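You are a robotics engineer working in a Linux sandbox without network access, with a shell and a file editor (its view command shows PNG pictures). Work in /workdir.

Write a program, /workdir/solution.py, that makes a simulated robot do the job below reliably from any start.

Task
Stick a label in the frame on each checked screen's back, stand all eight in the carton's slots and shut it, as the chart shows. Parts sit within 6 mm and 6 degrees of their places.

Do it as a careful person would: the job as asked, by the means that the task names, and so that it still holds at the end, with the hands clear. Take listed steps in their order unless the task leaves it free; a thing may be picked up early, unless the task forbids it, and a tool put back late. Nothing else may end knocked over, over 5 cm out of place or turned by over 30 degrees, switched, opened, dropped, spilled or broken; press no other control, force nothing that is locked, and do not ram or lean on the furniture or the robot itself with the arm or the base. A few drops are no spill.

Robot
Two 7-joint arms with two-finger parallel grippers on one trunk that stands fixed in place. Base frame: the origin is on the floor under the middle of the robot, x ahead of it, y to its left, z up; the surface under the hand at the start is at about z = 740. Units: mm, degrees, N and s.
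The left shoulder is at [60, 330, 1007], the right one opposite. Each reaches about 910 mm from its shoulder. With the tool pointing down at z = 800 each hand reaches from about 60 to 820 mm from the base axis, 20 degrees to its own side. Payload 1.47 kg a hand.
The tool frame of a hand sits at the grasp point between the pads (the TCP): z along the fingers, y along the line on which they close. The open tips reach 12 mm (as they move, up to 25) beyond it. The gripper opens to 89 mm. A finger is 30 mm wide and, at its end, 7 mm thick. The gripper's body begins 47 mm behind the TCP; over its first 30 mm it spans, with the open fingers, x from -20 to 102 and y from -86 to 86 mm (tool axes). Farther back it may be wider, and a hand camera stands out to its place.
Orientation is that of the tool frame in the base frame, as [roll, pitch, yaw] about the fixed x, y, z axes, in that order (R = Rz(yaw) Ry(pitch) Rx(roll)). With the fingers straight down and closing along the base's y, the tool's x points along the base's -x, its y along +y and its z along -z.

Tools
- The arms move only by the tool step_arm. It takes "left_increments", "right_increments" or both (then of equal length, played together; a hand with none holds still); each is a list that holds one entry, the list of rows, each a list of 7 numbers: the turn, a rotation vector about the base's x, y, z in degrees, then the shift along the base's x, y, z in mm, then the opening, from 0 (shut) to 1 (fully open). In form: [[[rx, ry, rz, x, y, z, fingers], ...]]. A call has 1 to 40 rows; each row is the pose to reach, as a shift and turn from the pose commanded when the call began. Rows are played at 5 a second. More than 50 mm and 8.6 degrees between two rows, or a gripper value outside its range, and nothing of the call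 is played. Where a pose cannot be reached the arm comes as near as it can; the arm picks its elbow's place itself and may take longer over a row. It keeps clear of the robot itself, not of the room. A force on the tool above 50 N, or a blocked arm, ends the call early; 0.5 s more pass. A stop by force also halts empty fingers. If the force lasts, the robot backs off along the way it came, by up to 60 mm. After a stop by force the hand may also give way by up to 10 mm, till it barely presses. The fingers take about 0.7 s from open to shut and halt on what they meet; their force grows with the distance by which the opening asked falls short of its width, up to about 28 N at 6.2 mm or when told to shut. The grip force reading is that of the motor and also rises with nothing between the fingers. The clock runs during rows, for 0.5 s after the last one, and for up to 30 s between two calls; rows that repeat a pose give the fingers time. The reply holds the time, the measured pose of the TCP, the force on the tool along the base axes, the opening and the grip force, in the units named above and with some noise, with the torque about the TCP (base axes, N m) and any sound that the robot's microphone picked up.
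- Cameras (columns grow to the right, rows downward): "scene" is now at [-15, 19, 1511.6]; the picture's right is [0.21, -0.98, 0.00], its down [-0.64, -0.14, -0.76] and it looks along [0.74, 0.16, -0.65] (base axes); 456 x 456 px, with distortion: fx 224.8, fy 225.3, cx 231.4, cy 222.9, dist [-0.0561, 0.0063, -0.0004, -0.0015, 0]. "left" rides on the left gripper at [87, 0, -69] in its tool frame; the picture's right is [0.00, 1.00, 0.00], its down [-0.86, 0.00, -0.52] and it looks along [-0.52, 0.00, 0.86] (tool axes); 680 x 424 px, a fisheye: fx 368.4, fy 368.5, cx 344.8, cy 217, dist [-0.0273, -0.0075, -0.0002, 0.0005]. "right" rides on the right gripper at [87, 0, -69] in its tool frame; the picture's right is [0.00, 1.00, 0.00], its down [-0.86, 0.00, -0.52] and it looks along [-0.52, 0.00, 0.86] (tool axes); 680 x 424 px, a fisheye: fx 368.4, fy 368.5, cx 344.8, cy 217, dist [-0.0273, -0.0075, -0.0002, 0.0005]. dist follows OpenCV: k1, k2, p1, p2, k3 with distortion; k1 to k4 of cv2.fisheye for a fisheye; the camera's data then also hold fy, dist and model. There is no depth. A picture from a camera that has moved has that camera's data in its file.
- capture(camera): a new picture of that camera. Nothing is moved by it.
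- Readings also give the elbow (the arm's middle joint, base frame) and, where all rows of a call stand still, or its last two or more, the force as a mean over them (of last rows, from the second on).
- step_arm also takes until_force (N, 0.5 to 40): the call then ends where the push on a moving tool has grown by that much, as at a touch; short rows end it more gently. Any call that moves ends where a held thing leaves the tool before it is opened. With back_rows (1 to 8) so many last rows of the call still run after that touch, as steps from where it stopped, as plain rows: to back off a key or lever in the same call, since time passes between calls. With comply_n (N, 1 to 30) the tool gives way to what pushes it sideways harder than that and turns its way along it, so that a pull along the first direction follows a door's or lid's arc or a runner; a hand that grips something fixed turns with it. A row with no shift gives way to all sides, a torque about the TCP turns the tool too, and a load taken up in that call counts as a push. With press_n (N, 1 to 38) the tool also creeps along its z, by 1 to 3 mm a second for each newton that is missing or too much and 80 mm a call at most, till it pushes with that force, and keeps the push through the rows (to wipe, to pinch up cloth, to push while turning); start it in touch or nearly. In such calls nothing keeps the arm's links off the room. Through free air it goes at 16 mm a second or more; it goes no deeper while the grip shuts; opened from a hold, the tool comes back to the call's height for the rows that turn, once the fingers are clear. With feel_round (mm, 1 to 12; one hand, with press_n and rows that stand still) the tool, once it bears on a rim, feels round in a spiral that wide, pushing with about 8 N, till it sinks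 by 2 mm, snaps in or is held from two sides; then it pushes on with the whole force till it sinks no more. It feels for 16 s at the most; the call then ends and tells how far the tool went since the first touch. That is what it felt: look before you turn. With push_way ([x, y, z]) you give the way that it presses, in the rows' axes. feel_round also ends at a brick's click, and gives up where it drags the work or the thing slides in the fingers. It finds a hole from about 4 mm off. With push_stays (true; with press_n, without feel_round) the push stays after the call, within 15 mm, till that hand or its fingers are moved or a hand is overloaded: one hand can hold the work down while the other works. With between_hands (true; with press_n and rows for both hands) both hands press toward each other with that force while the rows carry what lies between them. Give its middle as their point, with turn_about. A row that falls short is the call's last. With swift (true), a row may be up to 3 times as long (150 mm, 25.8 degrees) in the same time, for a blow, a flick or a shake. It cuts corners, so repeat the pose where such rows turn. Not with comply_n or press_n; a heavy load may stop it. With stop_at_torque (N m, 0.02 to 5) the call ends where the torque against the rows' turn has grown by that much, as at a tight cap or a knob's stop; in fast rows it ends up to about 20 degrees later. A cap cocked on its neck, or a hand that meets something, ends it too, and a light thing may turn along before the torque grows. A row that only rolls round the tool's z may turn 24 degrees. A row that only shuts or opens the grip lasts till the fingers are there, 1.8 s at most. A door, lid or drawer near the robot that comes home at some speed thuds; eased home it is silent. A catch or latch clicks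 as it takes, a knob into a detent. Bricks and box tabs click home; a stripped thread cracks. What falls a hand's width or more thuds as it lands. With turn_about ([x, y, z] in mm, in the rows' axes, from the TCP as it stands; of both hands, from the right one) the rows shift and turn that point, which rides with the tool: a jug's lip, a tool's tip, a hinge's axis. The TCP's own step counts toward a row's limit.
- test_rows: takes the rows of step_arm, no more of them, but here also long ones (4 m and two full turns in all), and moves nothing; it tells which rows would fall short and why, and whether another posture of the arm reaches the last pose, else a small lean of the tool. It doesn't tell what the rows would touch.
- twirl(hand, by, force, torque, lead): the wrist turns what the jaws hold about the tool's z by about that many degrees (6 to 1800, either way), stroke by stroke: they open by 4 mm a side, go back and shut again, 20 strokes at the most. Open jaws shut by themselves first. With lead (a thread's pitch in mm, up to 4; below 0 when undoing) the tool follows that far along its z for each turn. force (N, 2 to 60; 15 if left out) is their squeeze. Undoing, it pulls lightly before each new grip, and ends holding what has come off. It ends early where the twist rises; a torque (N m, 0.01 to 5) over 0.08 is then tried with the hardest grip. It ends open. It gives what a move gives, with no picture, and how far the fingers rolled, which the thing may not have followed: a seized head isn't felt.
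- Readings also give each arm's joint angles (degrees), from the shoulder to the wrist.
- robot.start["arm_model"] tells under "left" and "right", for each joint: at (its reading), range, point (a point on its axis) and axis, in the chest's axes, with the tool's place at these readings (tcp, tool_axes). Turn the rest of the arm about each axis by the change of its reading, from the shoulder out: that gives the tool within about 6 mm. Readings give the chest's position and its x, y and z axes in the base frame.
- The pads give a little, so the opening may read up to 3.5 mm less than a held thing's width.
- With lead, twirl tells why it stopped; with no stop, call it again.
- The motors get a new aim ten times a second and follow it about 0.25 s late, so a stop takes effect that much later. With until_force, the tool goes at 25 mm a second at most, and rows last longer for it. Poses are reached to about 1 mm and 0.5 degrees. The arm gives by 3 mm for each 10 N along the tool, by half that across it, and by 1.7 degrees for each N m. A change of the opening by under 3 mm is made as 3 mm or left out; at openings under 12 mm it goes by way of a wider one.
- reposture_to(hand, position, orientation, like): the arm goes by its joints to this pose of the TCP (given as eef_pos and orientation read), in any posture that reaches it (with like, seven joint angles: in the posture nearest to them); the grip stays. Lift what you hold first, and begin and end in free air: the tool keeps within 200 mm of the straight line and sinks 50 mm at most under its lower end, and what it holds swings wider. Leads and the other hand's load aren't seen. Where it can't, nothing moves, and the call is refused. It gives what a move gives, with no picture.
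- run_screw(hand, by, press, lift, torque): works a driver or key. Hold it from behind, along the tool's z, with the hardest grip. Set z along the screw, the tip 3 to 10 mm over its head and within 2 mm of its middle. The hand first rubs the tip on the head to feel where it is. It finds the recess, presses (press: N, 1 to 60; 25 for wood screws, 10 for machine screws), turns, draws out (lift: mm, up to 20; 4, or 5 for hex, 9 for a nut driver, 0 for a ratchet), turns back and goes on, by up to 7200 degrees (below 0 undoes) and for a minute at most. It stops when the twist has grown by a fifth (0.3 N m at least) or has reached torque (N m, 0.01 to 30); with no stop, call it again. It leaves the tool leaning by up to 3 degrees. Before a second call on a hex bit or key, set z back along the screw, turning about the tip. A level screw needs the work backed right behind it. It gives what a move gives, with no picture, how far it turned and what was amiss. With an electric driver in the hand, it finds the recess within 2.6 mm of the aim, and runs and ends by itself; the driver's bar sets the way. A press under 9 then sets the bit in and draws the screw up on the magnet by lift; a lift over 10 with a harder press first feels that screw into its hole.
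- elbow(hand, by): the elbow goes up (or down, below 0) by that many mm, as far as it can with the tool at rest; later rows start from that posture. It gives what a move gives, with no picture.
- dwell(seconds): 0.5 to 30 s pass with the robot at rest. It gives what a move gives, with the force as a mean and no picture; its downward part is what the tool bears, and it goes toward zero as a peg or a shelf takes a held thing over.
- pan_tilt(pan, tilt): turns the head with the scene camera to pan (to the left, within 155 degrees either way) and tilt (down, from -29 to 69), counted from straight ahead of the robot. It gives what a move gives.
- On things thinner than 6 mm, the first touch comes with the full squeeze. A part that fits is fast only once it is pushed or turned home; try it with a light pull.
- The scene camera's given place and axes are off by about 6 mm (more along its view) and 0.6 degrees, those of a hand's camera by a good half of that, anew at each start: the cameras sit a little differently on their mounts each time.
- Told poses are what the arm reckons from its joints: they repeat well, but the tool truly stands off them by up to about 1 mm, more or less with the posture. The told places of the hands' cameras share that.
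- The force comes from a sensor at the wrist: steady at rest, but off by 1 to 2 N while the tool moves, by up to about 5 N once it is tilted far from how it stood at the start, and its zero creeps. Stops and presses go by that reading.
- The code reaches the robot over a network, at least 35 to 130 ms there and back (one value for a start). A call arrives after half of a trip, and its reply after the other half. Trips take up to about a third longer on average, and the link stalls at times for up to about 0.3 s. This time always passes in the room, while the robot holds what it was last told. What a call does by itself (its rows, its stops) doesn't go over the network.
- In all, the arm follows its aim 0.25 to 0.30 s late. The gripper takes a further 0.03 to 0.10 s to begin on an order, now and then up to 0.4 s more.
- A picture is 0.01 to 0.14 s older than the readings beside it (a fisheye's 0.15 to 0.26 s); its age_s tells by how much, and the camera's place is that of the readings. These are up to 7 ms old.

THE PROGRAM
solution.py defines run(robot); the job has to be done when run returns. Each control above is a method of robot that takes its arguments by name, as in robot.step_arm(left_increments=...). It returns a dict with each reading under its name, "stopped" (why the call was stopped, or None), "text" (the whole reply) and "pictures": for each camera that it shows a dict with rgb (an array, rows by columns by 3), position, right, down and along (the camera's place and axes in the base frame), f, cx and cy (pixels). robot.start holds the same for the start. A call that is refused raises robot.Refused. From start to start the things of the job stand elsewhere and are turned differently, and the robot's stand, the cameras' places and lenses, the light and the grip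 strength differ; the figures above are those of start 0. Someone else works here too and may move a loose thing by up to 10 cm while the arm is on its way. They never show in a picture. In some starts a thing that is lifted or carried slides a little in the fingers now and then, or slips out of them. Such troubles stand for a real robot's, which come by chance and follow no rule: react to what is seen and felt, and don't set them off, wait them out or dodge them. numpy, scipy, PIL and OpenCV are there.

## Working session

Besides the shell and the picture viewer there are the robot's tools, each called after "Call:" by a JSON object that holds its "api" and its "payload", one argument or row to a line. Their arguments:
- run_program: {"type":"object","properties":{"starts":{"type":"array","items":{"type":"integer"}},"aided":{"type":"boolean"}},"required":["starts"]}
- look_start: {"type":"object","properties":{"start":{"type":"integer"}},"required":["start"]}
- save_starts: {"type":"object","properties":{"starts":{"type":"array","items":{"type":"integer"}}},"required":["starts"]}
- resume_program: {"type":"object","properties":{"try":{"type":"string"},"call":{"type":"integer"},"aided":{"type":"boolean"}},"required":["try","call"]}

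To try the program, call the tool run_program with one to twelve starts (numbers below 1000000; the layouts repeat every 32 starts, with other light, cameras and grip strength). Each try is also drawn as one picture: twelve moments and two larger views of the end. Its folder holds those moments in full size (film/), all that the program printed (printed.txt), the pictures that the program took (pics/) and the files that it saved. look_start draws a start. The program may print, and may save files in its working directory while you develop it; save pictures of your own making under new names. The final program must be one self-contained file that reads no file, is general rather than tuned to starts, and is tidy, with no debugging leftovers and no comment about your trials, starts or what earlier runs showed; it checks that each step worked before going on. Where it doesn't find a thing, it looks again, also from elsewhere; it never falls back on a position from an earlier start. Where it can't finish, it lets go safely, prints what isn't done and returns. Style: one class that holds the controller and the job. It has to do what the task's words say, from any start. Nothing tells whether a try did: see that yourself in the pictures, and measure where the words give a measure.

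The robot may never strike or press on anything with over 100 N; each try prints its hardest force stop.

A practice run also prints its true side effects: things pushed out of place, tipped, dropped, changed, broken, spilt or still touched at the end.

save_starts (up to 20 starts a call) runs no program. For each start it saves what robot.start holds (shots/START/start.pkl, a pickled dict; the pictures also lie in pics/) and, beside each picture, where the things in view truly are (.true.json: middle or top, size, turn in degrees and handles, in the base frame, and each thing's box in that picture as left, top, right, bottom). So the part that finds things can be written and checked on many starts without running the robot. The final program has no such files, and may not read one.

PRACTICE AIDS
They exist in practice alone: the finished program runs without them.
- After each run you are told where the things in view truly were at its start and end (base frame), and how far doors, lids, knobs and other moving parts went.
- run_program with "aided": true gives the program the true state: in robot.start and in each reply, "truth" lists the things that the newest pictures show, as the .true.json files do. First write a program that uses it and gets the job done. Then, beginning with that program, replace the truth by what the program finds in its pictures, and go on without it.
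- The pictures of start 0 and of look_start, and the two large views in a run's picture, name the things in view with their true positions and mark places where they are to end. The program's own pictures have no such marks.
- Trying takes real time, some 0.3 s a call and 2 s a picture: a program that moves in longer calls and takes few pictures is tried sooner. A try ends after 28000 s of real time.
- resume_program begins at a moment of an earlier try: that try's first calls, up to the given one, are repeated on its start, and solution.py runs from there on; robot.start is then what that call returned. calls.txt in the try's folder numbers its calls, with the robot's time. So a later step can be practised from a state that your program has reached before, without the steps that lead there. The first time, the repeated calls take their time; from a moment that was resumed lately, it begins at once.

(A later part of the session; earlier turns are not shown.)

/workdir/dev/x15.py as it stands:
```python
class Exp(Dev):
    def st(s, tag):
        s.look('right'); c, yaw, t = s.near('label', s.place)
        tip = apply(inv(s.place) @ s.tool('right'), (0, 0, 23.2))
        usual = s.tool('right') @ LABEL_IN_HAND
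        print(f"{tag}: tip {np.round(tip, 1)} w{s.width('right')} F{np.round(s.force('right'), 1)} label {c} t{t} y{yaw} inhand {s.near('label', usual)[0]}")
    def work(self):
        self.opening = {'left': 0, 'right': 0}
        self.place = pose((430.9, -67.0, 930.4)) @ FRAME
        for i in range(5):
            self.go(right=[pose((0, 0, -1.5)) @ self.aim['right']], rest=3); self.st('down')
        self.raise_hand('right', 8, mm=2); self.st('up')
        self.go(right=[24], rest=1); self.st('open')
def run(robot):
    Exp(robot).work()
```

```bash
cd /workdir/dev; wc -l vis.py job.py dbg.py x15.py; cat mk2.sh; cat job.py
```

```text
  236 vis.py
  720 job.py
  110 dbg.py
   15 x15.py
 1081 total
#!/bin/bash
cd /workdir/dev; cat vis.py job.py "$@" > ../solution.py; python3 -c "import ast;ast.parse(open('../solution.py').read())"


def finger_model(width):
    """Outline of the wide open fingers as the hand's own camera sees them (tool frame)."""
    parts = []
    for s in (1, -1):
        inner, outer = s * width / 2, s * (width / 2 + 7.5)
        parts += [edge((15, inner + 2.2 * s, 12), (15, outer - 0.8 * s, 12), Z, 0.4),
                  edge((15, outer, 11), (15, outer, 2), s * Y, 0.8),
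                  edge((12, inner, 12), (-12, inner, 12), -s * Y),
                  edge((-15, inner, 9), (-15, inner, -18), -s * Y, 2.5)]
    return np.concatenate(parts)


def carton_model():
    """Tops of the teeth between the slots, and the inner edges of the rim."""
    teeth = [moved(rectangle(15 * k, 60 * s, 2, 10, step=3, trim=0.8), pose((0, 0, -39)))
             for k in range(-3, 4) for s in (1, -1)]
    sides = [edge((-60, 85.4 * s, -2), (60, 85.4 * s, -2), s * Y, 3) for s in (1, -1)]
    return np.concatenate(teeth + sides + [edge((-69, -75, -2), (-69, 80, -2), -X)])


# The robot.
HANDS = ('left', 'right')
WIDE = 88.8                             # full opening
TIP = 22.8                              # shut fingertips beyond the TCP
TOUCH = 1.2                             # least force that tells of a contact
LEFT_SHOULDER = vec(60, 330, 1007)
DOWN = axes_of(-Z, -X)
DOWN_ACROSS = axes_of(-Z, -Y)           # fingers closing along x, camera on the right
POSTURE_RACK = (10, 10, -10, 120, 0, 60, -95)
POSTURE_DISPENSER = (95, -65, -70, 150, -110, 60, 0)
POSTURE_LABELLING = (130, -45, -70, 140, -90, 65, 10)
LABELLING_AT = pose((430, -68, 930))    # where a screen is held, back up, between the hands
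OVERLOOK = LABELLING_AT @ pose((-10, 8, 105), pitched(45))

# The bench. Where to search for each fixture, from the middle of the blue mat.
BENCH_HEIGHT = 740
RACK_NEAR, DISPENSER_NEAR, CARTON_NEAR = (98, 280, 43), (75, -290, 75.5), (144, 0, 84)
COUNT = 8
RACK_PITCH, LABEL_PITCH, SLOT_PITCH = 30, 32, 15
SEAT = -43                              # middle of a seated screen, from the carton's hinges
HOVER = 90                              # height above its seat from which a screen is lowered
FRONT_WALL, FLAP_HINGE, LID_HINGE = -67.5, 87, vec(68, 0, 1)

# A screen's frame lies in the middle of its back: x away from the notch, y to its top edge.
STANDING = pose((-1.5, 0, 0), axes_of(-X, -Y))
FRAME = pose((0, 8.2, 0))
GRIP_ALONG, GRIP_DEPTH = 40, 13
HALF_WAY = LABELLING_AT @ pose((20, 220, 25), turn(Z, 45) @ STANDING[:3, :3])
# A label's frame lies in its middle: x along its length, z out of its print.
LABEL_DEPTH = 6.8
LABEL_CREEP = vec(1, 1, 0)              # a label moves on as it is laid flat
LABEL_IN_HAND = pose((0, 0, TIP - LABEL_DEPTH + 20), axes_of(Y, Z))

RED, GREEN, BLUE, ALL = (1, 0, 0), (0, 1, 0), (0, 0, 1), (1, 1, 1)
MAT = rectangle(0, 0, 49, 159, step=12, trim=20)
LABEL = rectangle(0, 0, 20, 11)
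LABEL_ROW = np.concatenate([moved(LABEL[::2], pose((0, LABEL_PITCH * (k - 3.5), 0))) for k in range(COUNT)])
PRINT = np.stack(np.meshgrid(np.arange(-6, 19.1, 0.5), np.arange(-10, 10.1), [0]), -1)[:, :, 0]
ALIKE = 0.75                            # least correlation of two views of the same print
PLATE = rectangle(0, 0, 77.5, 34, step=3)
SCREEN = np.concatenate([PLATE, rectangle(19, -16, 47, 6, -1, 4), rectangle(0, 8.2, 21.5, 12.7),
                         rectangle(0, 8.2, 22.7, 13.9, -1)])
PLATE_TOP = np.concatenate([edge((-74, 34, 0), (74, 34, 0), -Y, 4), edge((77.5, 32, 0), (77.5, 5, 0), -X),
                            edge((-77.5, 32, 0), (-77.5, 8, 0), X)])
SCREEN_TOP = np.concatenate([PLATE_TOP, edge((-74, 37.5, -3), (74, 37.5, -3), Y, 4)])
RACK_ROW = np.concatenate([moved(SCREEN_TOP[SCREEN_TOP[:, 0, 1] > 18][::2],
                                 pose((RACK_PITCH * (k - 3.5), 0, 0)) @ STANDING) for k in range(COUNT)])
CARTON = carton_model()


class Packer:
    """Labels the screens, stands them in the carton and shuts it."""

    def __init__(self, robot):
        self.robot = robot
        self.state = robot.start
        self.aim = {hand: self.tool(hand) for hand in HANDS}
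        self.opening = {hand: WIDE for hand in HANDS}
        self.mount = {hand: np.eye(4) for hand in HANDS}    # corrections of the cameras' places
        self.mat = self.rack = self.dispenser = self.carton = None
        self.held = None                                    # the held screen in the left tool's frame
        self.as_gripped = None                              # the same, at the moment it was taken
        self.screen_home = None                             # where that screen stood in the rack
        self.label_home = None                              # where the held label lay on the dispenser
        self.label_print = None
        self.creeps = [LABEL_CREEP]                         # how far labels came to lie from the aim
        self.grip_errors = [vec(0, 0, 0)]                   # how far they sat from the usual grip
        self.sight_errors = [0]                             # how far off the right camera saw screens, along y
        self.crooked = []
        self.labelled = self.packed = 0
        self.folded = self.shut = False

    # ------------------------------------------------------------------ readings and motion

    def tool(self, hand):
        axes = Rotation.from_euler('xyz', self.state[hand + '_orientation'], degrees=True).as_matrix()
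        return pose(self.state[hand + '_eef_pos'], axes)

    def width(self, hand):
        return self.state[hand + '_width']

    def force(self, hand):
        return vec(*self.state.get(hand + '_mean force', self.state[hand + '_wrist_force']))

    def lost(self):
        """What has gone from a hand that should hold it, or None."""
        if self.held is not None and self.width('left') < 1.5:
            self.held = None
            return 'the screen slipped out of the fingers'
        if self.label_home is not None and self.width('right') < 0.15:
            self.label_home = None
            return 'the label slipped out of the fingers'
        return None

    def look(self, camera):
        """A new picture, with the corrected pose of its camera."""
        cam = dict(self.robot.capture(camera=camera)['pictures'][camera])
        cam['pose'] = pose(cam['position'], np.column_stack([cam['right'], cam['down'], cam['along']]))
        if camera in HANDS:
            tool = self.tool(camera)
            cam['pose'] = tool @ self.mount[camera] @ inv(tool) @ cam['pose']
        return cam

    def rows(self, hand, way, mm, deg):
        """(pose, opening) rows along a way of poses, openings and (pose, opening) pairs."""
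        rows, here, opening = [], self.aim[hand], self.opening[hand]
        for stop in way:
            goal, opening = stop if isinstance(stop, tuple) else (stop, opening) if np.ndim(stop) else (here, stop)
            shift, swing = goal[:3, 3] - here[:3, 3], turn_between(here[:3, :3], goal[:3, :3])
            n = max(1, int(np.ceil(max(np.linalg.norm(shift) / mm, np.linalg.norm(swing) / deg))))
            rows += [(pose(here[:3, 3] + shift * k / n, turn(swing, k / n) @ here[:3, :3]), opening)
                     for k in range(1, n + 1)]
            here = goal
        return rows

    def play(self, plan, options):
        """One call of step_arm, with each hand's rows. Returns why it was stopped, or None."""
        calls = {}
        for hand, rows in plan.items():
            origin = self.aim[hand]
            calls[hand + '_increments'] = [[
                [*turn_between(origin[:3, :3], m[:3, :3]).tolist(), *(m - origin)[:3, 3].tolist(), gap / WIDE]
                for m, gap in rows]]
        self.state = self.robot.step_arm(**calls, **options)
        stopped = self.state['stopped']
        for hand, rows in plan.items():
            self.aim[hand], self.opening[hand] = rows[-1]
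            shift, swing = distance(self.aim[hand], self.tool(hand))
            if shift > 8 or swing > 4:
                stopped = stopped or f'the {hand} arm fell short'
        if stopped:
            self.aim.update({hand: self.tool(hand) for hand in plan})
        return stopped

    def tighten(self):
        """Shut the fingers again on a load that has begun to slip. Returns what is lost, or None."""
        loads = zip(HANDS, (self.held, self.label_home))
        plan = {hand: [(self.aim[hand], 0)] * 3 for hand, load in loads if load is not None}
        if plan:
            self.play(plan, {})
        return self.lost()

    def move(self, left=(), right=(), mm=40, deg=8, rest=0, exact=False, **options):
        """Send the hands along their ways. Returns why they were stopped, or None.

        With exact, the way starts from the measured pose, which takes out the arm's standing error.
        """
        ways = {hand: way for hand, way in zip(HANDS, (left, right)) if len(way)}
        if exact:
            self.aim.update({hand: self.tool(hand) for hand in ways})
        plan = {hand: self.rows(hand, way, mm, deg) for hand, way in ways.items()}
        length = max(map(len, plan.values())) + rest
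        plan = {hand: rows + rows[-1:] * (length - len(rows)) for hand, rows in plan.items()}
        for _ in range(8):
            stopped = self.play({hand: rows[:40] for hand, rows in plan.items()}, options)
            slipping = 'left the tool' in str(stopped)
            lost = self.lost() or (slipping and self.tighten())
            if lost or (stopped and not slipping):
                return lost or stopped
            if slipping:
                # The fingers still hold their load: go on from where the hands stand.
                done = int(np.argmin(sum(vec(*(sum(distance(m, self.aim[hand])) for m, _ in rows[:40]))
                                         for hand, rows in plan.items())))
                plan = {hand: self.rows(hand, rows[done:done + 1], mm, deg) + rows[done + 1:]
                        for hand, rows in plan.items()}
                length = max(map(len, plan.values()))
                plan = {hand: rows + rows[-1:] * (length - len(rows)) for hand, rows in plan.items()}
            elif length <= 40:
                return None
            else:
                plan, length = {hand: rows[40:] for hand, rows in plan.items()}, length - 40
        return stopped

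    def go(self, **ways):
        """A move through free air, which has to arrive."""
        stopped = self.move(**ways)
        if stopped:
            raise RuntimeError(stopped)

    def raise_hand(self, hand, by, mm=15):
        self.go(**{hand: [pose(by * Z) @ self.aim[hand]]}, mm=mm)

    def reposture(self, hand, goal, like):
        """Take a hand to a pose by its joints, in the posture nearest to like."""
        angles = Rotation.from_matrix(goal[:3, :3]).as_euler('xyz', degrees=True)
        for _ in range(8):
            try:
                self.state = self.robot.reposture_to(hand=hand, position=goal[:3, 3].tolist(),
                                                     orientation=angles.tolist(), like=list(like))
            except self.robot.Refused:
                stopped = f'the {hand} arm finds no way'
                self.go(**{hand: [pose((goal - self.aim[hand])[:3, 3] / 2 + 30 * Z) @ self.aim[hand]]})
                continue
            self.aim[hand] = self.tool(hand)
            stopped = self.lost() or self.state['stopped']
            if not stopped and distance(goal, self.aim[hand])[0] < 8:
                return
            if 'left the tool' not in str(stopped):
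                break
            lost = self.tighten()
            if lost:
                raise RuntimeError(lost)
        raise RuntimeError(stopped or f'the {hand} arm fell short')

    def push(self, hand, way, force, most, step=1.5, further=0):
        """From rest in free air, push on along way till that force. Returns the force reached.

        It goes most mm at the most, and so many further once it bears on something.
        """
        free, start = self.force(hand) @ way, self.aim[hand]
        depth, load, limit = 0, 0, most
        while depth < limit and load < 0.85 * force:
            depth = min(limit, depth + np.clip((force - load) / 3, 0.5, step))
            self.go(**{hand: [pose(depth * way) @ start]}, mm=2, rest=3)
            load = free - self.force(hand) @ way
            limit = most + further * (load > TOUCH)
        return load

    # ------------------------------------------------------------------ finding the fixtures

    @staticmethod
    def mat_in(cam, near, span, step, yaws):
        """The pose of the blue mat in a picture, or None."""
        red, blue = channel(cam, RED), channel(cam, BLUE)
        image = 255 * blue / (red + blue + 10)
        mat, share = fit(cam, image, MAT, search(cam, image, MAT, near, span, step, yaws), (10, 10, 0, 0, 0, 4))
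        return mat if share > 0.55 else None

    def find_mat(self):
        """Find the blue mat on the bench, which tells where to look for all else."""
        for camera, head in (('scene', None), ('left', None), ('right', None),
                             ('scene', (0, 50)), ('scene', (35, 45)), ('scene', (-35, 45))):
            if head:
                self.robot.pan_tilt(pan=head[0], tilt=head[1])
            self.mat = self.mat_in(self.look(camera), pose((450, 0, BENCH_HEIGHT)), (240, 400, 0), 8, range(-30, 31, 5))
            if self.mat is not None:
                return
        raise RuntimeError('the blue mat is not to be seen')

    def survey(self, hand, near, model, colours):
        """Set a hand's camera right by its own fingers, then find a row of things with it."""
        inward = -np.sign(near[1])
        for view, span in (((-110, 60 * inward, 240), 12), ((-130, 100 * inward, 270), 12), ((-80, 0, 240), 60)):
            self.go(**{hand: [(self.mat @ pose(near) @ pose(view, DOWN), WIDE)]}, rest=2)
            self.mount[hand] = np.eye(4)
            cam, tool, fingers = self.look(hand), self.tool(hand), finger_model(self.width(hand))
            image = channel(cam)
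            seen, share = fit(cam, image, fingers, search(cam, image, fingers, tool, (10, 8, 12)),
                                (4, 4, 4, 0.4, 0.4, 0.4))
            if share < 0.8:
                continue
            self.mount[hand] = inv(seen) @ tool
            cam['pose'] = tool @ inv(seen) @ cam['pose']
            mat = self.mat_in(cam, self.mat, (30, 30, 0), 2, (-2, 0, 2))
            if mat is not None:
                self.mat = mat
            image = channel(cam, colours)
            row = search(cam, image, model, self.mat @ pose(near), (span, span, 0), 1.5, range(-4, 5, 2))
            row, share = fit(cam, image, model, row, (5, 5, 0, 0, 0, 2))
            if share > 0.5:
                return row
        raise RuntimeError(f'the {hand} hand does not find its stock')

    def find_carton(self, filled):
< truncated lines 295-430 >
...NG_AT, LABELLING_AT)])

    def park_right(self):
        self.go(right=[pose((LABELLING_AT[0, 3], min(-200, self.carton[1, 3] - 280), 1020), pitched(45))])

    def inspect_screen(self):
        """Measure the held screen with the right camera. Returns the picture and the screen's pose in it.

        Screens that have not slid show how far off that camera is here, which is allowed for.
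        """
        for shift, span, yaw in (((0, 0, 0), 14, 16), ((-15, -10, 10), 24, 30), ((10, -20, 30), 24, 44)):
            self.go(right=[pose(shift) @ OVERLOOK], rest=2)
            cam = self.look('right')
            image = channel(cam, BLUE)
            screen = self.tool('left') @ self.held
            seen = search(cam, image, SCREEN, screen, (span, span, 0), 1, range(-yaw, yaw + 1, 2))
            seen, share = fit(cam, image, SCREEN, seen, (5, 5, 1.5, 1, 1, 3), 3)
            if share > 0.5:
                error = inv(self.tool('left') @ self.as_gripped) @ seen
                if abs(error[1, 3]) < 5 and abs(yaw_of(error)) < 1.5:
                    self.sight_errors.append(error[1, 3])
                self.held = self.held @ flat(inv(screen) @ pose(-np.median(self.sight_errors) * Y) @ seen)
                return cam, seen
        raise RuntimeError('the held screen is not to be seen')

    def slide(self):
        """How far the screen has slid and turned at the fingertips since it was taken."""
        tips = pose((0, 0, TIP))
        return distance(inv(self.held) @ tips, inv(self.as_gripped) @ tips)

    def secure_screen(self, k):
        """Measure the presented screen; one that has slid goes back to the rack and is taken anew."""
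        for _ in range(4):
            self.inspect_screen()
            shift, swing = self.slide()
            if shift < 4.5 and swing < 8:
                return self.tool('left') @ self.held
            self.park_right()
            self.go(left=[m @ inv(self.held) for m in (pose((0, 50, 0)) @ LABELLING_AT, HALF_WAY)])
            self.return_screen()
            self.pick_screen(k)
            self.present([HALF_WAY])
        raise RuntimeError('the screen keeps sliding in the fingers')

    def inspect_label(self):
        """Measure the held label with the left camera. Returns its offset from the usual grip.

        The left hand does the turning, since a label works loose in a hand that tilts.
        """
        presented = self.aim['left']
        for view, span, yaw in (((-15, 85, 38), 7, 18), ((-15, 95, 43), 22, 54), ((-5, 85, 33), 22, 54)):
            self.go(left=[self.aim['right'] @ inv(pose(view, axes_of(-Y, -Z)))], rest=2)
            usual = self.tool('right') @ LABEL_IN_HAND
            seen, score = match(self.look('left'), PRINT, self.label_print, usual, span, yaw)
            if score > ALIKE:
                self.go(left=[presented])
                return inv(usual) @ seen
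        raise RuntimeError('the held label is not to be seen')

    def lay_label(self, place, offset):
        """Set the label's far end down, open, swing the near end down after it and press it on.

        The glue keeps the near end on the lower finger. It comes off when the fingers open
        further while the upper one bears on the label.
        """
        depth = LABEL_DEPTH - offset[0, 3]
        askew = LABEL_IN_HAND @ pose((offset[0, 3], 0, 0)) @ inv(offset) @ inv(LABEL_IN_HAND)

        def at(pitch, gap, slope, z=0):
            axes = pitched(pitch)
            near_end = vec(20 - 40 * cos(slope), 0, 40 * sin(slope) + z)
            return place @ pose(near_end + (depth - TIP - 0.4) * axes[:, 2] + gap / 2 * axes[:, 1], axes) @ askew, gap

        self.go(right=[at(45, 0, 45, z=12)], mm=20, rest=1)
        self.go(right=[at(45, 0, 45, z=0.3)], mm=4, rest=1, exact=True)
        self.label_home = None
        self.go(right=[24], rest=1)
        slope = np.degrees(np.arctan2(depth, 24)) + 5
        self.go(right=[at(45, 24, max(slope, 31)), at(60, 24, slope + 3), at(75, 24, slope)], mm=3, deg=5)
        for force in (3.2, 3.2, 4, 4, 5):
            self.go(right=[at(90, 24, slope)], mm=3, deg=5, rest=3)
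            load = self.push('right', place[:3, :3] @ vec(-0.25, 0, -1), force, 40 * sin(slope) - depth - 2.3,
                             further=3)
            self.go(right=[32], rest=1)
            self.raise_hand('right', 3, mm=1)
            if load < TOUCH:
                break
        self.go(right=[place @ pose((-20, 0, TIP + 5), pitched(90))], mm=5, rest=3)
        if self.push('right', -Z, 4.5, 14) < 3:
            raise RuntimeError('the label could not be pressed on')
        self.raise_hand('right', 8, mm=0.8)

    def label_on_screen(self):
        """Where the label lies, in the axes of the presented screen's frame, or None."""
        for _ in range(2):
            cam, screen = self.inspect_screen()
            label, score = match(cam, PRINT, self.label_print, screen @ FRAME, 16, 18)
            if score > ALIKE:
                return inv(screen @ FRAME) @ label
        return None

    def stick_label(self, k):
        """Stick the held label into the frame on the presented screen, and see where it lies."""
        creep, home = np.median(self.creeps, 0), self.label_home
        offset = self.inspect_label()
        self.grip_errors.append(self.grip_error() + offset[:3, 3])
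        for _ in range(3):
            self.lay_label(self.secure_screen(k) @ FRAME @ pose(-creep), offset)
            label = self.label_on_screen()
            if label is not None:
                break
            # It may have stayed on the finger, where it can be gripped again.
            self.label_home = home
            if self.move(right=[0], rest=1):
                raise RuntimeError('the label is neither in its frame nor between the fingers')
            offset = self.inspect_label()
        else:
            raise RuntimeError('the label does not come off the finger')
        shift, swing = distance(np.eye(4), label)
        if shift > 6 or swing > 6:
            self.crooked.append(k + 1)
        else:
            self.creeps.append(creep + label[:3, 3])

    # ------------------------------------------------------------------ packing

    def stow_screen(self, k):
        """Stand the presented screen in the k-th slot from the back."""
        carry = pose(((LABELLING_AT[0, 3] + self.carton[0, 3]) / 2 - 30, self.carton[1, 3] / 2 + 50, 1010), DOWN_ACROSS)
        for attempt, aside in enumerate((0, 0, 2.5, -2.5, 0)):
            if attempt:
                self.go(left=[carry])
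                self.present([])
            if attempt or self.slide()[0] > 4.5:
                self.secure_screen(k)
            shift, swing = distance(self.held, self.as_gripped)
            if shift < 3 and swing < 1.5:
                self.held = pose((self.as_gripped - self.held)[:3, 3] / 2) @ self.held
            self.park_right()
            self.go(left=[carry])
            self.find_carton(k)
            seat = self.slot(k) @ pose((aside, 0, 0))
            tips = apply(inv(self.carton) @ seat @ inv(self.held), [(15, 0, TIP), (-15, 0, TIP)])
            if self.lower_screen(seat, max(3, (-2 if k == 0 else -12) - tips[:, 2].min())):
                break
        else:
            raise RuntimeError('the screen does not go into its slot')
        if not self.is_seated(k):
            raise RuntimeError('the screen is not seated in its slot')

    def is_seated(self, k):
        """Whether the top of a screen shows where it stands when it is home in the k-th slot."""
        play = grid(np.arange(-5, 5.1, 0.5), [0], np.arange(-4, 4.1, 0.5)).reshape(-1, 3)
        cam = self.find_carton(k + 1)
        for view in (None, (-115, 10, 130), (-95, 40, 150)):
            if view:
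                self.go(left=[self.carton @ pose(view, DOWN_ACROSS)], rest=2)
                cam = self.look('left')
            if scan(cam, channel(cam), PLATE_TOP, self.slot(k), play, 3).max() > 0.8:
                return True
        return False

    # ------------------------------------------------------------------ shutting the carton

    def fingertip(self, at, axes):
        """The tool pose that puts the shut fingertips at a point of the carton's frame."""
        return self.carton @ pose(vec(*at) - TIP * axes[:, 2], axes)

    def flap_is_in(self, hand, side):
        """Whether plain card, seen from above, hides the grey ends of the screens."""
        cam = self.look(hand)
        ends, middle = (np.nanmedian(tint(cam, apply(self.carton, grid(range(-30, 31, 3), ys, [12])), RED, BLUE))
                        for ys in (side * np.arange(70, 81), side * np.arange(20, 41, 2)))
        return ends - middle > 0.08

    def fold_flaps(self):
        """Sweep both dust flaps in and flat, so that they stay leaning over the screens."""
        def way(side, points):
            axes = axes_of((0.35, -0.4 * side, -0.85), -X)
            return [(self.fingertip((-40, side * (FLAP_HINGE + y), z), axes), 0) for y, z in points]

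        def both(points, **options):
            self.go(left=way(1, points), right=way(-1, points), **options)

        sweep = [(30, 14), (15, 22)] + [(6.3 - 33 * cos(a), 4 + 33 * sin(a)) for a in (90, 75, 60, 45, 30, 15, 5)]
        views = {hand: [self.carton @ pose((-50, 115 * side, 130), DOWN)] for hand, side in zip(HANDS, (1, -1))}
        self.go(left=[(self.mat @ pose((40, 170, 260), DOWN), 0)], right=[(self.mat @ pose((40, -170, 260), DOWN), 0)])
        for low in (12, 4, 4):
            both([(55, 120)])
            both([(55, low)], mm=25)
            both(sweep, mm=8, rest=2, exact=True)
            both([(0, 70), (40, 110)], mm=25)
            self.go(**views, rest=2)
            if self.flap_is_in('left', 1) and self.flap_is_in('right', -1):
                return
        raise RuntimeError('a dust flap does not stay folded in')

    def lid_hook(self, angle, y=62):
        """The left tool behind the lid, reaching in from the side, when the lid stands at that angle."""
        high = np.clip((angle - 30) / 130, 0, 1)
        azimuth, pitch, radius = 20 * high - 90, 50 - 35 * high, 90 - 15 * high
        axes = axes_of((cos(azimuth) * cos(pitch), sin(azimuth) * cos(pitch), -sin(pitch)), Z)
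        return self.fingertip(LID_HINGE + vec(-radius * cos(angle), y, radius * sin(angle)), axes)

    def lid_hold(self, angle):
        """The left tool on top of the nearly shut lid, holding it at that angle."""
        height = 12.6 + 100 * sin(angle) / cos(angle)
        return self.fingertip(LID_HINGE + vec(-100, 62, height), axes_of((0, -cos(50), -sin(50)), Z))

    def tuck_pusher(self, x, z):
        """The right tool with the upper corner of its fingertips x behind the carton's front wall."""
        return self.fingertip(vec(FRONT_WALL + x, -45, z) - 6.3 * pitched(45)[:, 1], pitched(45))

    def lid_is_shut(self):
        """Whether, seen from the front, the printed lid meets the printed wall with no tuck or gap between."""
        self.go(right=[self.tuck_pusher(-45, 45)], rest=2)
        cam = self.look('right')
        front = grid([FRONT_WALL - 1.5], range(0, 61, 2), np.arange(-24, 14, 0.5))
        redness = np.nanmedian(tint(cam, apply(self.carton, front), RED, GREEN), (0, 1))
        return np.sum(redness < 0.55 * redness.max()) * 0.5 < 8.5

    def shut_lid(self):
        """Bring the lid down with the left hand, while the right pushes its tuck behind the front wall."""
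        self.go(right=[self.carton @ pose((-200, -120, 150), pitched(90)), self.tuck_pusher(-110, 90)])
        behind = self.lid_hook(160, 130)
        self.go(left=[self.carton @ pose((0, 220, 140), turn(Z, 90) @ DOWN), pose((0, 0, 70)) @ behind, behind])
        self.go(left=[self.lid_hook(160)], mm=20)
        self.go(left=[self.lid_hook(angle) for angle in range(155, 25, -5)] + [self.lid_hold(20)], mm=15)
        for angle in (10, 11.5, 9, 10):
            self.go(left=[self.lid_hold(angle + 2)], right=[self.tuck_pusher(-35, 40), self.tuck_pusher(-25, 9)],
                    mm=20, rest=1)
            self.go(left=[self.lid_hold(angle)], right=[self.tuck_pusher(-4, 9)], mm=5, rest=3, exact=True)
            self.push('right', self.carton[:3, 0], 3.2, 14, 1)
            self.go(left=[self.lid_hold(6)], mm=1, rest=1)
            self.go(right=[self.tuck_pusher(-20, 12)], mm=5)
            self.go(left=[self.lid_hold(2)], mm=2, rest=3)
            self.push('left', -Z, 9, 14)
            self.go(left=[self.lid_hold(25)], mm=10, rest=3)
            if self.lid_is_shut():
                return
        raise RuntimeError('the lid does not stay shut')

    # ------------------------------------------------------------------ the whole job

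    def do_job(self):
        self.find_mat()
        self.rack = self.survey('left', RACK_NEAR, RACK_ROW, ALL)
        self.carton = self.mat @ pose(CARTON_NEAR)
        self.dispenser = self.survey('right', DISPENSER_NEAR, LABEL_ROW, BLUE)
        self.go(left=[16], right=[24])
        for k in range(COUNT):
            self.pick_label(k)
            self.pick_screen(k)
            self.present([HALF_WAY])
            self.stick_label(k)
            self.labelled += 1
            self.stow_screen(k)
            self.packed += 1
        self.fold_flaps()
        self.folded = True
        self.shut_lid()
        self.shut = True

    def lift_hands(self):
        """Take both hands up and away from each other, clear of the work."""
        for hand, side in (('right', -1), ('left', 1)):
            here = self.tool(hand)
            self.move(**{hand: [pose((-30, 40 * side, np.clip(1000 - here[2, 3], 0, 120))) @ here]}, mm=25, exact=True)

    def let_go(self):
        """Put back what the hands still hold."""
        for load, put_back in ((self.label_home, self.return_label), (self.held, self.return_screen)):
            if load is not None:
                try:
                    put_back()
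                except (RuntimeError, self.robot.Refused) as trouble:
                    print(f'Could not put back what a hand holds: {trouble}.')

    def report(self):
        undone = [f'{COUNT - self.labelled} screens have no label'] * (self.labelled < COUNT)
        undone += [f'the label on screen {k} is off its frame' for k in self.crooked]
        undone += [f'{COUNT - self.packed} screens are not in their slots'] * (self.packed < COUNT)
        undone += ['the dust flaps are not folded in'] * (not self.folded)
        undone += ['the lid is not shut'] * (not self.shut)
        print(f"Not done: {'; '.join(undone)}." if undone else 'All eight screens are labelled and packed, '
                                                               'and the carton is shut.')

    def work(self):
        try:
            self.do_job()
        except (RuntimeError, self.robot.Refused) as trouble:
            print(f'Stopped: {trouble}.')
        self.lift_hands()
        self.let_go()
        self.report()


def run(robot):
    Packer(robot).work()
```

```bash
cd /workdir/dev; cat vis.py; cat dbg.py; cat x15.py
```

```text
"""Label eight screens, stand them in the carton's slots and shut the carton.

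The left hand takes a screen from the rack and holds it back up, while the right hand lays a label
from the dispenser into its frame. The left hand then lowers the screen into the next slot. At the
end both hands fold the dust flaps in and shut the lid. Each thing is found by fitting a model of
its edges to a picture, and each step is checked by sight or touch.

Poses are 4 x 4 transforms, in the base frame unless told otherwise. Units: mm, degrees and N.
"""
import cv2
import numpy as np
from scipy.spatial.transform import Rotation

X, Y, Z = np.eye(3)
inv = np.linalg.inv


# ---------------------------------------------------------------------- geometry

def vec(*a):
    return np.array(a, float)


def sin(deg):
    return np.sin(np.radians(deg))


def cos(deg):
    return np.cos(np.radians(deg))


def turn(axis, deg=1.0):
    """Rotation matrix for deg degrees about axis."""
    return Rotation.from_rotvec(np.asarray(axis, float) * deg, degrees=True).as_matrix()


def turn_between(a, b):
    """Rotation vector (degrees, outer axes) that takes orientation a to b."""
    return Rotation.from_matrix(b @ a.T).as_rotvec(degrees=True)


def pose(at=(0, 0, 0), axes=np.eye(3)):
    """Homogeneous transform from a place and a rotation matrix."""
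    m = np.eye(4)
    m[:3, :3], m[:3, 3] = axes, at
    return m


def apply(m, points):
    return np.asarray(points, float) @ m[:3, :3].T + m[:3, 3]


def axes_of(z, x):
    """Orientation with the given z axis and its x axis as near as can be to x."""
    z = vec(*z) / np.linalg.norm(z)
    x = vec(*x) - z * (vec(*x) @ z)
    x /= np.linalg.norm(x)
    return np.column_stack([x, np.cross(z, x), z])


def yaw_of(m):
    return np.degrees(np.arctan2(m[1, 0], m[0, 0]))


def flat(m):
    """The part of a transform that lies in its xy plane."""
    return pose((m[0, 3], m[1, 3], 0), turn(Z, yaw_of(m)))


def distance(a, b):
    """How far two poses are apart, in mm and in degrees."""
    return np.linalg.norm((a - b)[:3, 3]), np.linalg.norm(turn_between(a[:3, :3], b[:3, :3]))


def grid(xs, ys, zs):
    return np.stack(np.meshgrid(xs, ys, zs, indexing='ij'), -1).astype(float)


def pitched(deg):
    """Tool pointing ahead and deg degrees down, fingers one above the other, camera on the left."""
    return axes_of((cos(deg), 0, -sin(deg)), Y)


# ---------------------------------------------------------------------- pictures

def project(cam, points):
    """Pixels at which base-frame points show in a picture."""
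    c = apply(inv(cam['pose']), points)
    k = cam['dist']
    if cam['model'] == 'fisheye':
        r = np.hypot(c[..., 0], c[..., 1]) + 1e-9
        t = np.arctan2(r, c[..., 2])
        s = t * (1 + k[0] * t**2 + k[1] * t**4 + k[2] * t**6 + k[3] * t**8) / r
    else:
        depth = np.maximum(c[..., 2], 1e-3)
        r2 = np.minimum((c[..., 0]**2 + c[..., 1]**2) / depth**2, 4)
        s = (1 + k[0] * r2 + k[1] * r2**2) / depth
    return np.stack([cam['cx'] + cam['f'] * c[..., 0] * s, cam['cy'] + cam['fy'] * c[..., 1] * s], -1)


def sample(image, uv):
    """Interpolated values of an image; NaN outside it."""
    pixels = uv.reshape(-1, 2).astype(np.float32)
    pad = np.zeros((-len(pixels) % 1000, 2), np.float32)
    values = cv2.remap(image, np.r_[pixels, pad].reshape(-1, 1000, 2), None, cv2.INTER_LINEAR, borderValue=np.nan)
    return values.ravel()[:len(pixels)].reshape(uv.shape[:-1])


def channel(cam, weights=(1, 1, 1)):
    """A lightly smoothed mix of the picture's colours."""
    mix = cam['rgb'].astype(np.float32) @ np.float32(weights) / np.sum(weights)
    return cv2.GaussianBlur(mix.astype(np.float32), (0, 0), 0.7)


def tint(cam, points, one, other):
    """How much one colour outweighs another at base-frame points, from -1 to 1."""
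    a, b = channel(cam, one), channel(cam, other)
    return sample((a - b) / (a + b + 10), project(cam, points))


def in_picture(cam, model, where):
    """Pixels of a model's points, and the unit normals toward the brighter side."""
    point, along, bright = model[:, 0], model[:, 1], model[:, 2]
    uv = project(cam, apply(where, point))
    tangent = project(cam, apply(where, point + 0.2 * along)) - uv
    normal = tangent[:, ::-1] * (1, -1) / (np.linalg.norm(tangent, axis=1, keepdims=True) + 1e-9)
    side = project(cam, apply(where, point + 0.2 * bright)) - uv
    return uv, normal * np.sign(np.sum(normal * side, 1, keepdims=True))


def scan(cam, image, model, where, shifts, gap=2.0):
    """How well the model's edges match the picture, for each shift in the model's axes."""
    _, normal = in_picture(cam, model, where)
    uv = project(cam, apply(where, model[None, :, 0] + shifts[:, None]))
    light, dark = sample(image, uv + gap * normal), sample(image, uv - gap * normal)
    return np.nan_to_num(np.clip((light - dark) / (light + dark + 10) / 0.08, -1, 1)).mean(1)


def search(cam, image, model, where, span, step=1.0, yaws=(0,)):
    """The best matching pose on a grid of shifts (within span) and turns about the model's z."""
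    grid = np.meshgrid(*[np.arange(-s, s + step / 2, step) for s in span])
    shifts = np.stack(grid, -1).reshape(-1, 3)
    best = (-2, where)
    for yaw in yaws:
        turned = where @ pose(axes=turn(Z, yaw))
        score = scan(cam, image, model, turned, shifts)
        if score.max() > best[0]:
            best = score.max(), turned @ pose(shifts[score.argmax()])
    return best[1]


def nearest_edges(image, uv, normal, reach):
    """Along each normal, the offset in pixels of the steepest rise within reach, and its worth from 0 to 1."""
    offsets = np.arange(-reach - 1, reach + 1.01, 0.5)
    line = uv[:, None] + normal[:, None] * offsets[:, None]
    aside = normal[:, None, ::-1] * (1, -1)
    profile = sum(sample(image, line + k * aside) for k in (-1.2, 0, 1.2)) / 3
    seen = np.isfinite(profile).all(1)
    profile = np.nan_to_num(profile)
    rise = (profile[:, 2:] - profile[:, :-2]) / (profile.mean(1, keepdims=True) + 10)
    k = 1 + (rise * np.exp(-(offsets[1:-1] / (2 * reach))**2))[:, 1:-1].argmax(1)
    before, peak, after = (rise[np.arange(len(k)), k + d] for d in (-1, 0, 1))
    between = 0.25 * np.clip((before - after) / np.minimum(before - 2 * peak + after, -1e-6), -2, 2)
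    return offsets[k + 1] + between, seen * np.clip(peak / 0.04 - 0.5, 0, 1)


def fit(cam, image, model, where, spread, reach=5.0):
    """Refine a model's pose on the edges in a picture.

    spread tells how far each of the three shifts and three turns may be off. Returns the
    pose, and the share of the model's points that lie on an edge.
    """
    spread = vec(*spread)
    x = np.zeros(6)

    def placed(x):
        return where @ pose(x[:3] * spread[:3], turn(x[3:] * spread[3:]))

    for r in (reach, reach, 3, 3, 2, 2):
        uv, normal = in_picture(cam, model, placed(x))
        miss, worth = nearest_edges(image, uv, normal, r)
        nudged = [project(cam, apply(placed(x + 0.01 * d), model[:, 0])) - uv for d in np.eye(6)]
        slope = np.sum(np.stack(nudged, 1) * normal[:, None], 2) / 0.01
        dx = np.zeros(6)
        for scale in (r, r / 2, r / 4, 0.5):
            weight = worth / (1 + ((miss - slope @ dx) / scale)**2)**2
            dx = np.linalg.solve(slope.T @ (slope * weight[:, None]) + np.eye(6), slope.T @ (weight * miss) - x)
        x += dx
    return placed(x), np.mean((worth > 0.5) & (np.abs(miss - slope @ dx) < 1))


def pattern(cam, points):
    """The print on a grid of points (rows, columns), free of shading along the rows."""
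    shades = np.log(np.nan_to_num(sample(channel(cam), project(cam, points))) + 10)
    shades -= shades.mean(-2, keepdims=True)
    return shades / (shades.std((-2, -1), keepdims=True) + 0.005)


def match(cam, points, wanted, where, span, yaw):
    """Find a flat pattern near a pose. Returns its pose and the correlation."""
    for step, across, yaws in ((1.0, span, np.arange(-yaw, yaw + 1, 3)), (0.25, 1, np.arange(-2.5, 2.6, 0.5))):
        line = np.arange(-across, across + step / 2, step)
        shifts = np.stack(np.meshgrid(line, line, [0]), -1).reshape(-1, 3)
        best = (-2, where)
        for angle in yaws:
            turned = where @ pose(axes=turn(Z, angle))
            score = (pattern(cam, apply(turned, points + shifts[:, None, None])) * wanted).mean((1, 2))
            if score.max() > best[0]:
                best = score.max(), turned @ pose(shifts[score.argmax()])
        where = best[1]
    return where, best[0]


# ---------------------------------------------------------------------- models of the things

def edge(a, b, bright, step=2.0):
    """Model of a straight edge: rows of (point, direction, way to its brighter side)."""
    a, b = vec(*a), vec(*b)
    length = np.linalg.norm(b - a)
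    n = max(2, round(length / step))
    return np.array([(a + (b - a) * (i + 0.5) / n, (b - a) / length, bright) for i in range(n)], float)


def rectangle(x, y, half_x, half_y, inside=1, step=2.0, trim=1.5):
    """Edges of a rectangle in the plane z = 0 that is brighter (1) or darker (-1) than its ground."""
    a, b = half_x - trim, half_y - trim
    return np.concatenate(
        [edge((x + s * half_x, y - b, 0), (x + s * half_x, y + b, 0), -s * inside * X, step) for s in (1, -1)]
        + [edge((x - a, y + s * half_y, 0), (x + a, y + s * half_y, 0), -s * inside * Y, step) for s in (1, -1)])


def moved(model, m):
    """An edge model carried along by a transform."""
    out = model @ m[:3, :3].T
    out[:, 0] += m[:3, 3]
    return out


import pickle, traceback, time, os
np.set_printoptions(suppress=True, linewidth=200)
def six(m): return np.round(np.r_[m[:3, 3], Rotation.from_matrix(m[:3, :3]).as_rotvec(degrees=True)], 1)
def sx(m, idx=(0, 1, 2, 3, 4, 5)): return '[' + ' '.join(f'{a:g}' for a in six(m)[list(idx)] + 0.0) + ']'
LOG = open('log.txt', 'a', buffering=1)
def log(*a): print(*a, file=LOG)
_fit, _match = fit, match
TRUTH = False
NUM = [0]; LAST = {}; LOW = {}
def low(name, v): LOW[name] = min(LOW.get(name, 9), round(float(v), 2))
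def fit(cam, image, model, where, spread, reach=5.0):
    w, sh = _fit(cam, image, model, where, spread, reach)
    name = next((k for k, v in globals().items() if v is model), 'other')
    NUM[0] += 1; LAST[name] = w, sh; low(name, sh)
    pickle.dump(dict(cam=cam, model=model, prior=where, pose=w), open(f'f{NUM[0]:03d}_{name}.pkl', 'wb'))
    log(f'  fit {NUM[0]} {name} {sx(w)} share {sh:.2f}')
    return w, sh
def match(cam, points, shades, where, span, yaw):
    w, sc = _match(cam, points, shades, where, span, yaw)
    NUM[0] += 1; LAST['match'] = w, sc, inv(where) @ w; low('match', sc)
    pickle.dump(dict(cam=cam, points=points, shades=shades, prior=where, pose=w), open(f'f{NUM[0]:03d}_match.pkl', 'wb'))
    log(f'  match {NUM[0]} {sx(inv(where) @ w)} score {sc:.2f}')
    return w, sc
class Dev(Packer):
    errs = []
    def things(s):
        T = s.state.get('truth') or []
        return T['things'] if isinstance(T, dict) else T
    def near(s, name, at):
        L = [t for t in s.things() if name in t['name']]
        if not L: return None
        t = min(L, key=lambda t: np.linalg.norm(vec(*t['centre']) - at[:3, 3]))
        return np.round(apply(inv(at), t['centre']), 1).tolist(), t.get('yaw'), t.get('tilt')
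    def q(s, h): return [round(a) for a in s.state[h + '_joint angles']]
    def heard(s):
        return [l[:90] for l in s.state['text'].split('\n') if not l.startswith(('left', 'right', 'clock', 'chest', 'head', 'stops so far'))]
    def who(s): return '/'.join(f.name for f in traceback.extract_stack() if f.name not in ('run', 'work', 'do_job', 'go', 'move', 'play', 'who', '<module>', 'reposture') and 'solution' in f.filename)
    def play(s, plan, options):
        r = super().play(plan, options)
        if (r and not ('changed by' in r and 'lower_screen' in s.who() and s.tool('left')[2, 3] < 837 and abs(s.held[2, 0]) < .05)) or [h for h in s.heard() if not h.startswith('stopped')]:
            m = f"!! t={s.state['clock']:.0f} k={s.packed} {s.who()} {(r or '').replace('stopped in row', 'row').replace('the force on the tool', 'F')[:52]} {[h for h in s.heard() if not h.startswith('stopped')]} w {s.width('left')} {s.width('right')} at {[s.state[h + '_eef_pos'] for h in plan]}"
            print(m); log(m)
        for h in plan:
            log(f"t={s.state['clock']:.1f} {s.who()} {h} {s.state[h + '_eef_pos']} err {sx(inv(plan[h][-1][0]) @ s.tool(h))} F {s.force(h)} w {s.width(h)} q {s.q(h)}")
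        return r
    def reposture(s, h, goal, like):
        try: super().reposture(h, goal, like)
        finally:
            log(f"t={s.state['clock']:.1f} {s.who()} repost {h} err {sx(inv(goal) @ s.tool(h))} {s.q(h)}")
            if s.heard(): print('!! repost', s.who(), s.heard())
    def look(s, cam):
        s.last_cam = super().look(cam); return s.last_cam
    def keep(s, name):
        NUM[0] += 1
        c = dict(s.last_cam); c['tools'] = {h: s.tool(h) for h in HANDS}; c['carton'] = s.carton
        pickle.dump(c, open(f's{NUM[0]:03d}_{name}.pkl', 'wb'))
    def snap(s, cam, name):
        s.look(cam); s.keep(name)
    def save(s, name):
        pickle.dump({k: v for k, v in s.__dict__.items() if k not in ('robot', 'state', 'last_cam')}, open(f'state_{name}.pkl', 'wb'))
        log(f"STATE {name} t={s.state['clock']:.1f}")
    def inspect_label(s):
        s.off = super().inspect_label(); s.offsc = LAST['match'][1]; return s.off
    def inspect_screen(s):
        r = super().inspect_screen()
        sh, sw = s.slide(); log(f'  slide {sh:.1f} {sw:.1f} {sx(inv(s.as_gripped) @ s.held, (0, 1, 5))}')
        if (sh > 4.5 or sw > 5) and 'secure' in s.who(): print(f"!! t={s.state['clock']:.0f} k={s.packed} {s.who()} slide {sx(inv(s.as_gripped) @ s.held, (0, 1, 5))}")
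        return r
    def pick_label(s, k):
        s.save(f'cycle{k}'); super().pick_label(k)
    def stick_label(s, k):
        super().stick_label(k)
        log(f"LABEL {k} lean {np.degrees(np.arcsin(abs(s.as_gripped[2, 0]))):.0f} held {sx(inv(s.as_gripped) @ s.held, (0, 1, 5))} inhand {sx(s.off, (0, 1, 5))} {s.offsc:.2f} -> label {sx(LAST['match'][2], (0, 1, 5))} {LAST['match'][1]:.2f}")
        s.errs.append(sx(LAST['match'][2], (0, 1, 5)))
        if s.things():
            scr = s.tool('left') @ s.held
            sc, ys, _ = s.near('checked screen', scr); lc, yl, tl = s.near('label', scr)
            log(f"TRUE screen {sc} {ys + 90 - yaw_of(scr):.0f} label [{lc[0] - sc[0]:.1f} {lc[1] - sc[1] - 8.2:.1f} {(yl - ys + 90) % 180 - 90:.0f}] t{tl}")
    def lay_label(s, place, offset):
        s.place, s.trace = place, [f'd{LABEL_DEPTH - offset[0, 3]:.1f}']
        super().lay_label(place, offset)
        log('X', *s.trace); s.rounds.append(str(sum(t.startswith('T') for t in s.trace) - 1))
    rounds = []
    def push(s, hand, way, force, most, step=1.5, further=0):
        F0 = s.force(hand)
        r = super().push(hand, way, force, most, step, further)
        if 'lay_label' in s.who():
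            tip = apply(inv(s.place) @ s.tool('right'), (0, 0, 23.2)); m = ''
            if s.things() and TRUTH:
                s.look('right'); c, yaw, t = s.near('label', s.place); m = f' t{t} far{c[0] + 20 * cos(t):.1f}'
            s.trace.append(f"{'T' if r > TOUCH else 'n'} F{(s.force(hand) - F0)[2]:.1f} z{tip[2]:.1f} w{s.width(hand)}{m} |")
        return r
    def fold_flaps(s):
        s.save('flaps'); super().fold_flaps()
    def shut_lid(s):
        s.save('lid'); super().shut_lid()
    def flap_is_in(s, h, side):
        r = super().flap_is_in(h, side); s.keep(f'flap_{h}'); log('FLAP', h, r)
        if not r: print('!! flap', h)
        return r
    def lid_is_shut(s):
        r = super().lid_is_shut(); s.keep('lid'); log('LID', r)
        if not r: print('!! lid not shut')
        return r
    def report(s):
        print('labels', ' '.join(s.errs), 'rounds', ''.join(s.rounds)); print('low', LOW, f"t={s.state['clock']:.0f}"); super().report()
def run(robot):
    Dev(robot).work()
class Exp(Dev):
    def st(s, tag):
        s.look('right'); c, yaw, t = s.near('label', s.place)
        tip = apply(inv(s.place) @ s.tool('right'), (0, 0, 23.2))
        usual = s.tool('right') @ LABEL_IN_HAND
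        print(f"{tag}: tip {np.round(tip, 1)} w{s.width('right')} F{np.round(s.force('right'), 1)} label {c} t{t} y{yaw} inhand {s.near('label', usual)[0]}")
    def work(self):
        self.opening = {'left': 0, 'right': 0}
        self.place = pose((430.9, -67.0, 930.4)) @ FRAME
        for i in range(5):
            self.go(right=[pose((0, 0, -1.5)) @ self.aim['right']], rest=3); self.st('down')
        self.raise_hand('right', 8, mm=2); self.st('up')
        self.go(right=[24], rest=1); self.st('open')
def run(robot):
    Exp(robot).work()
```

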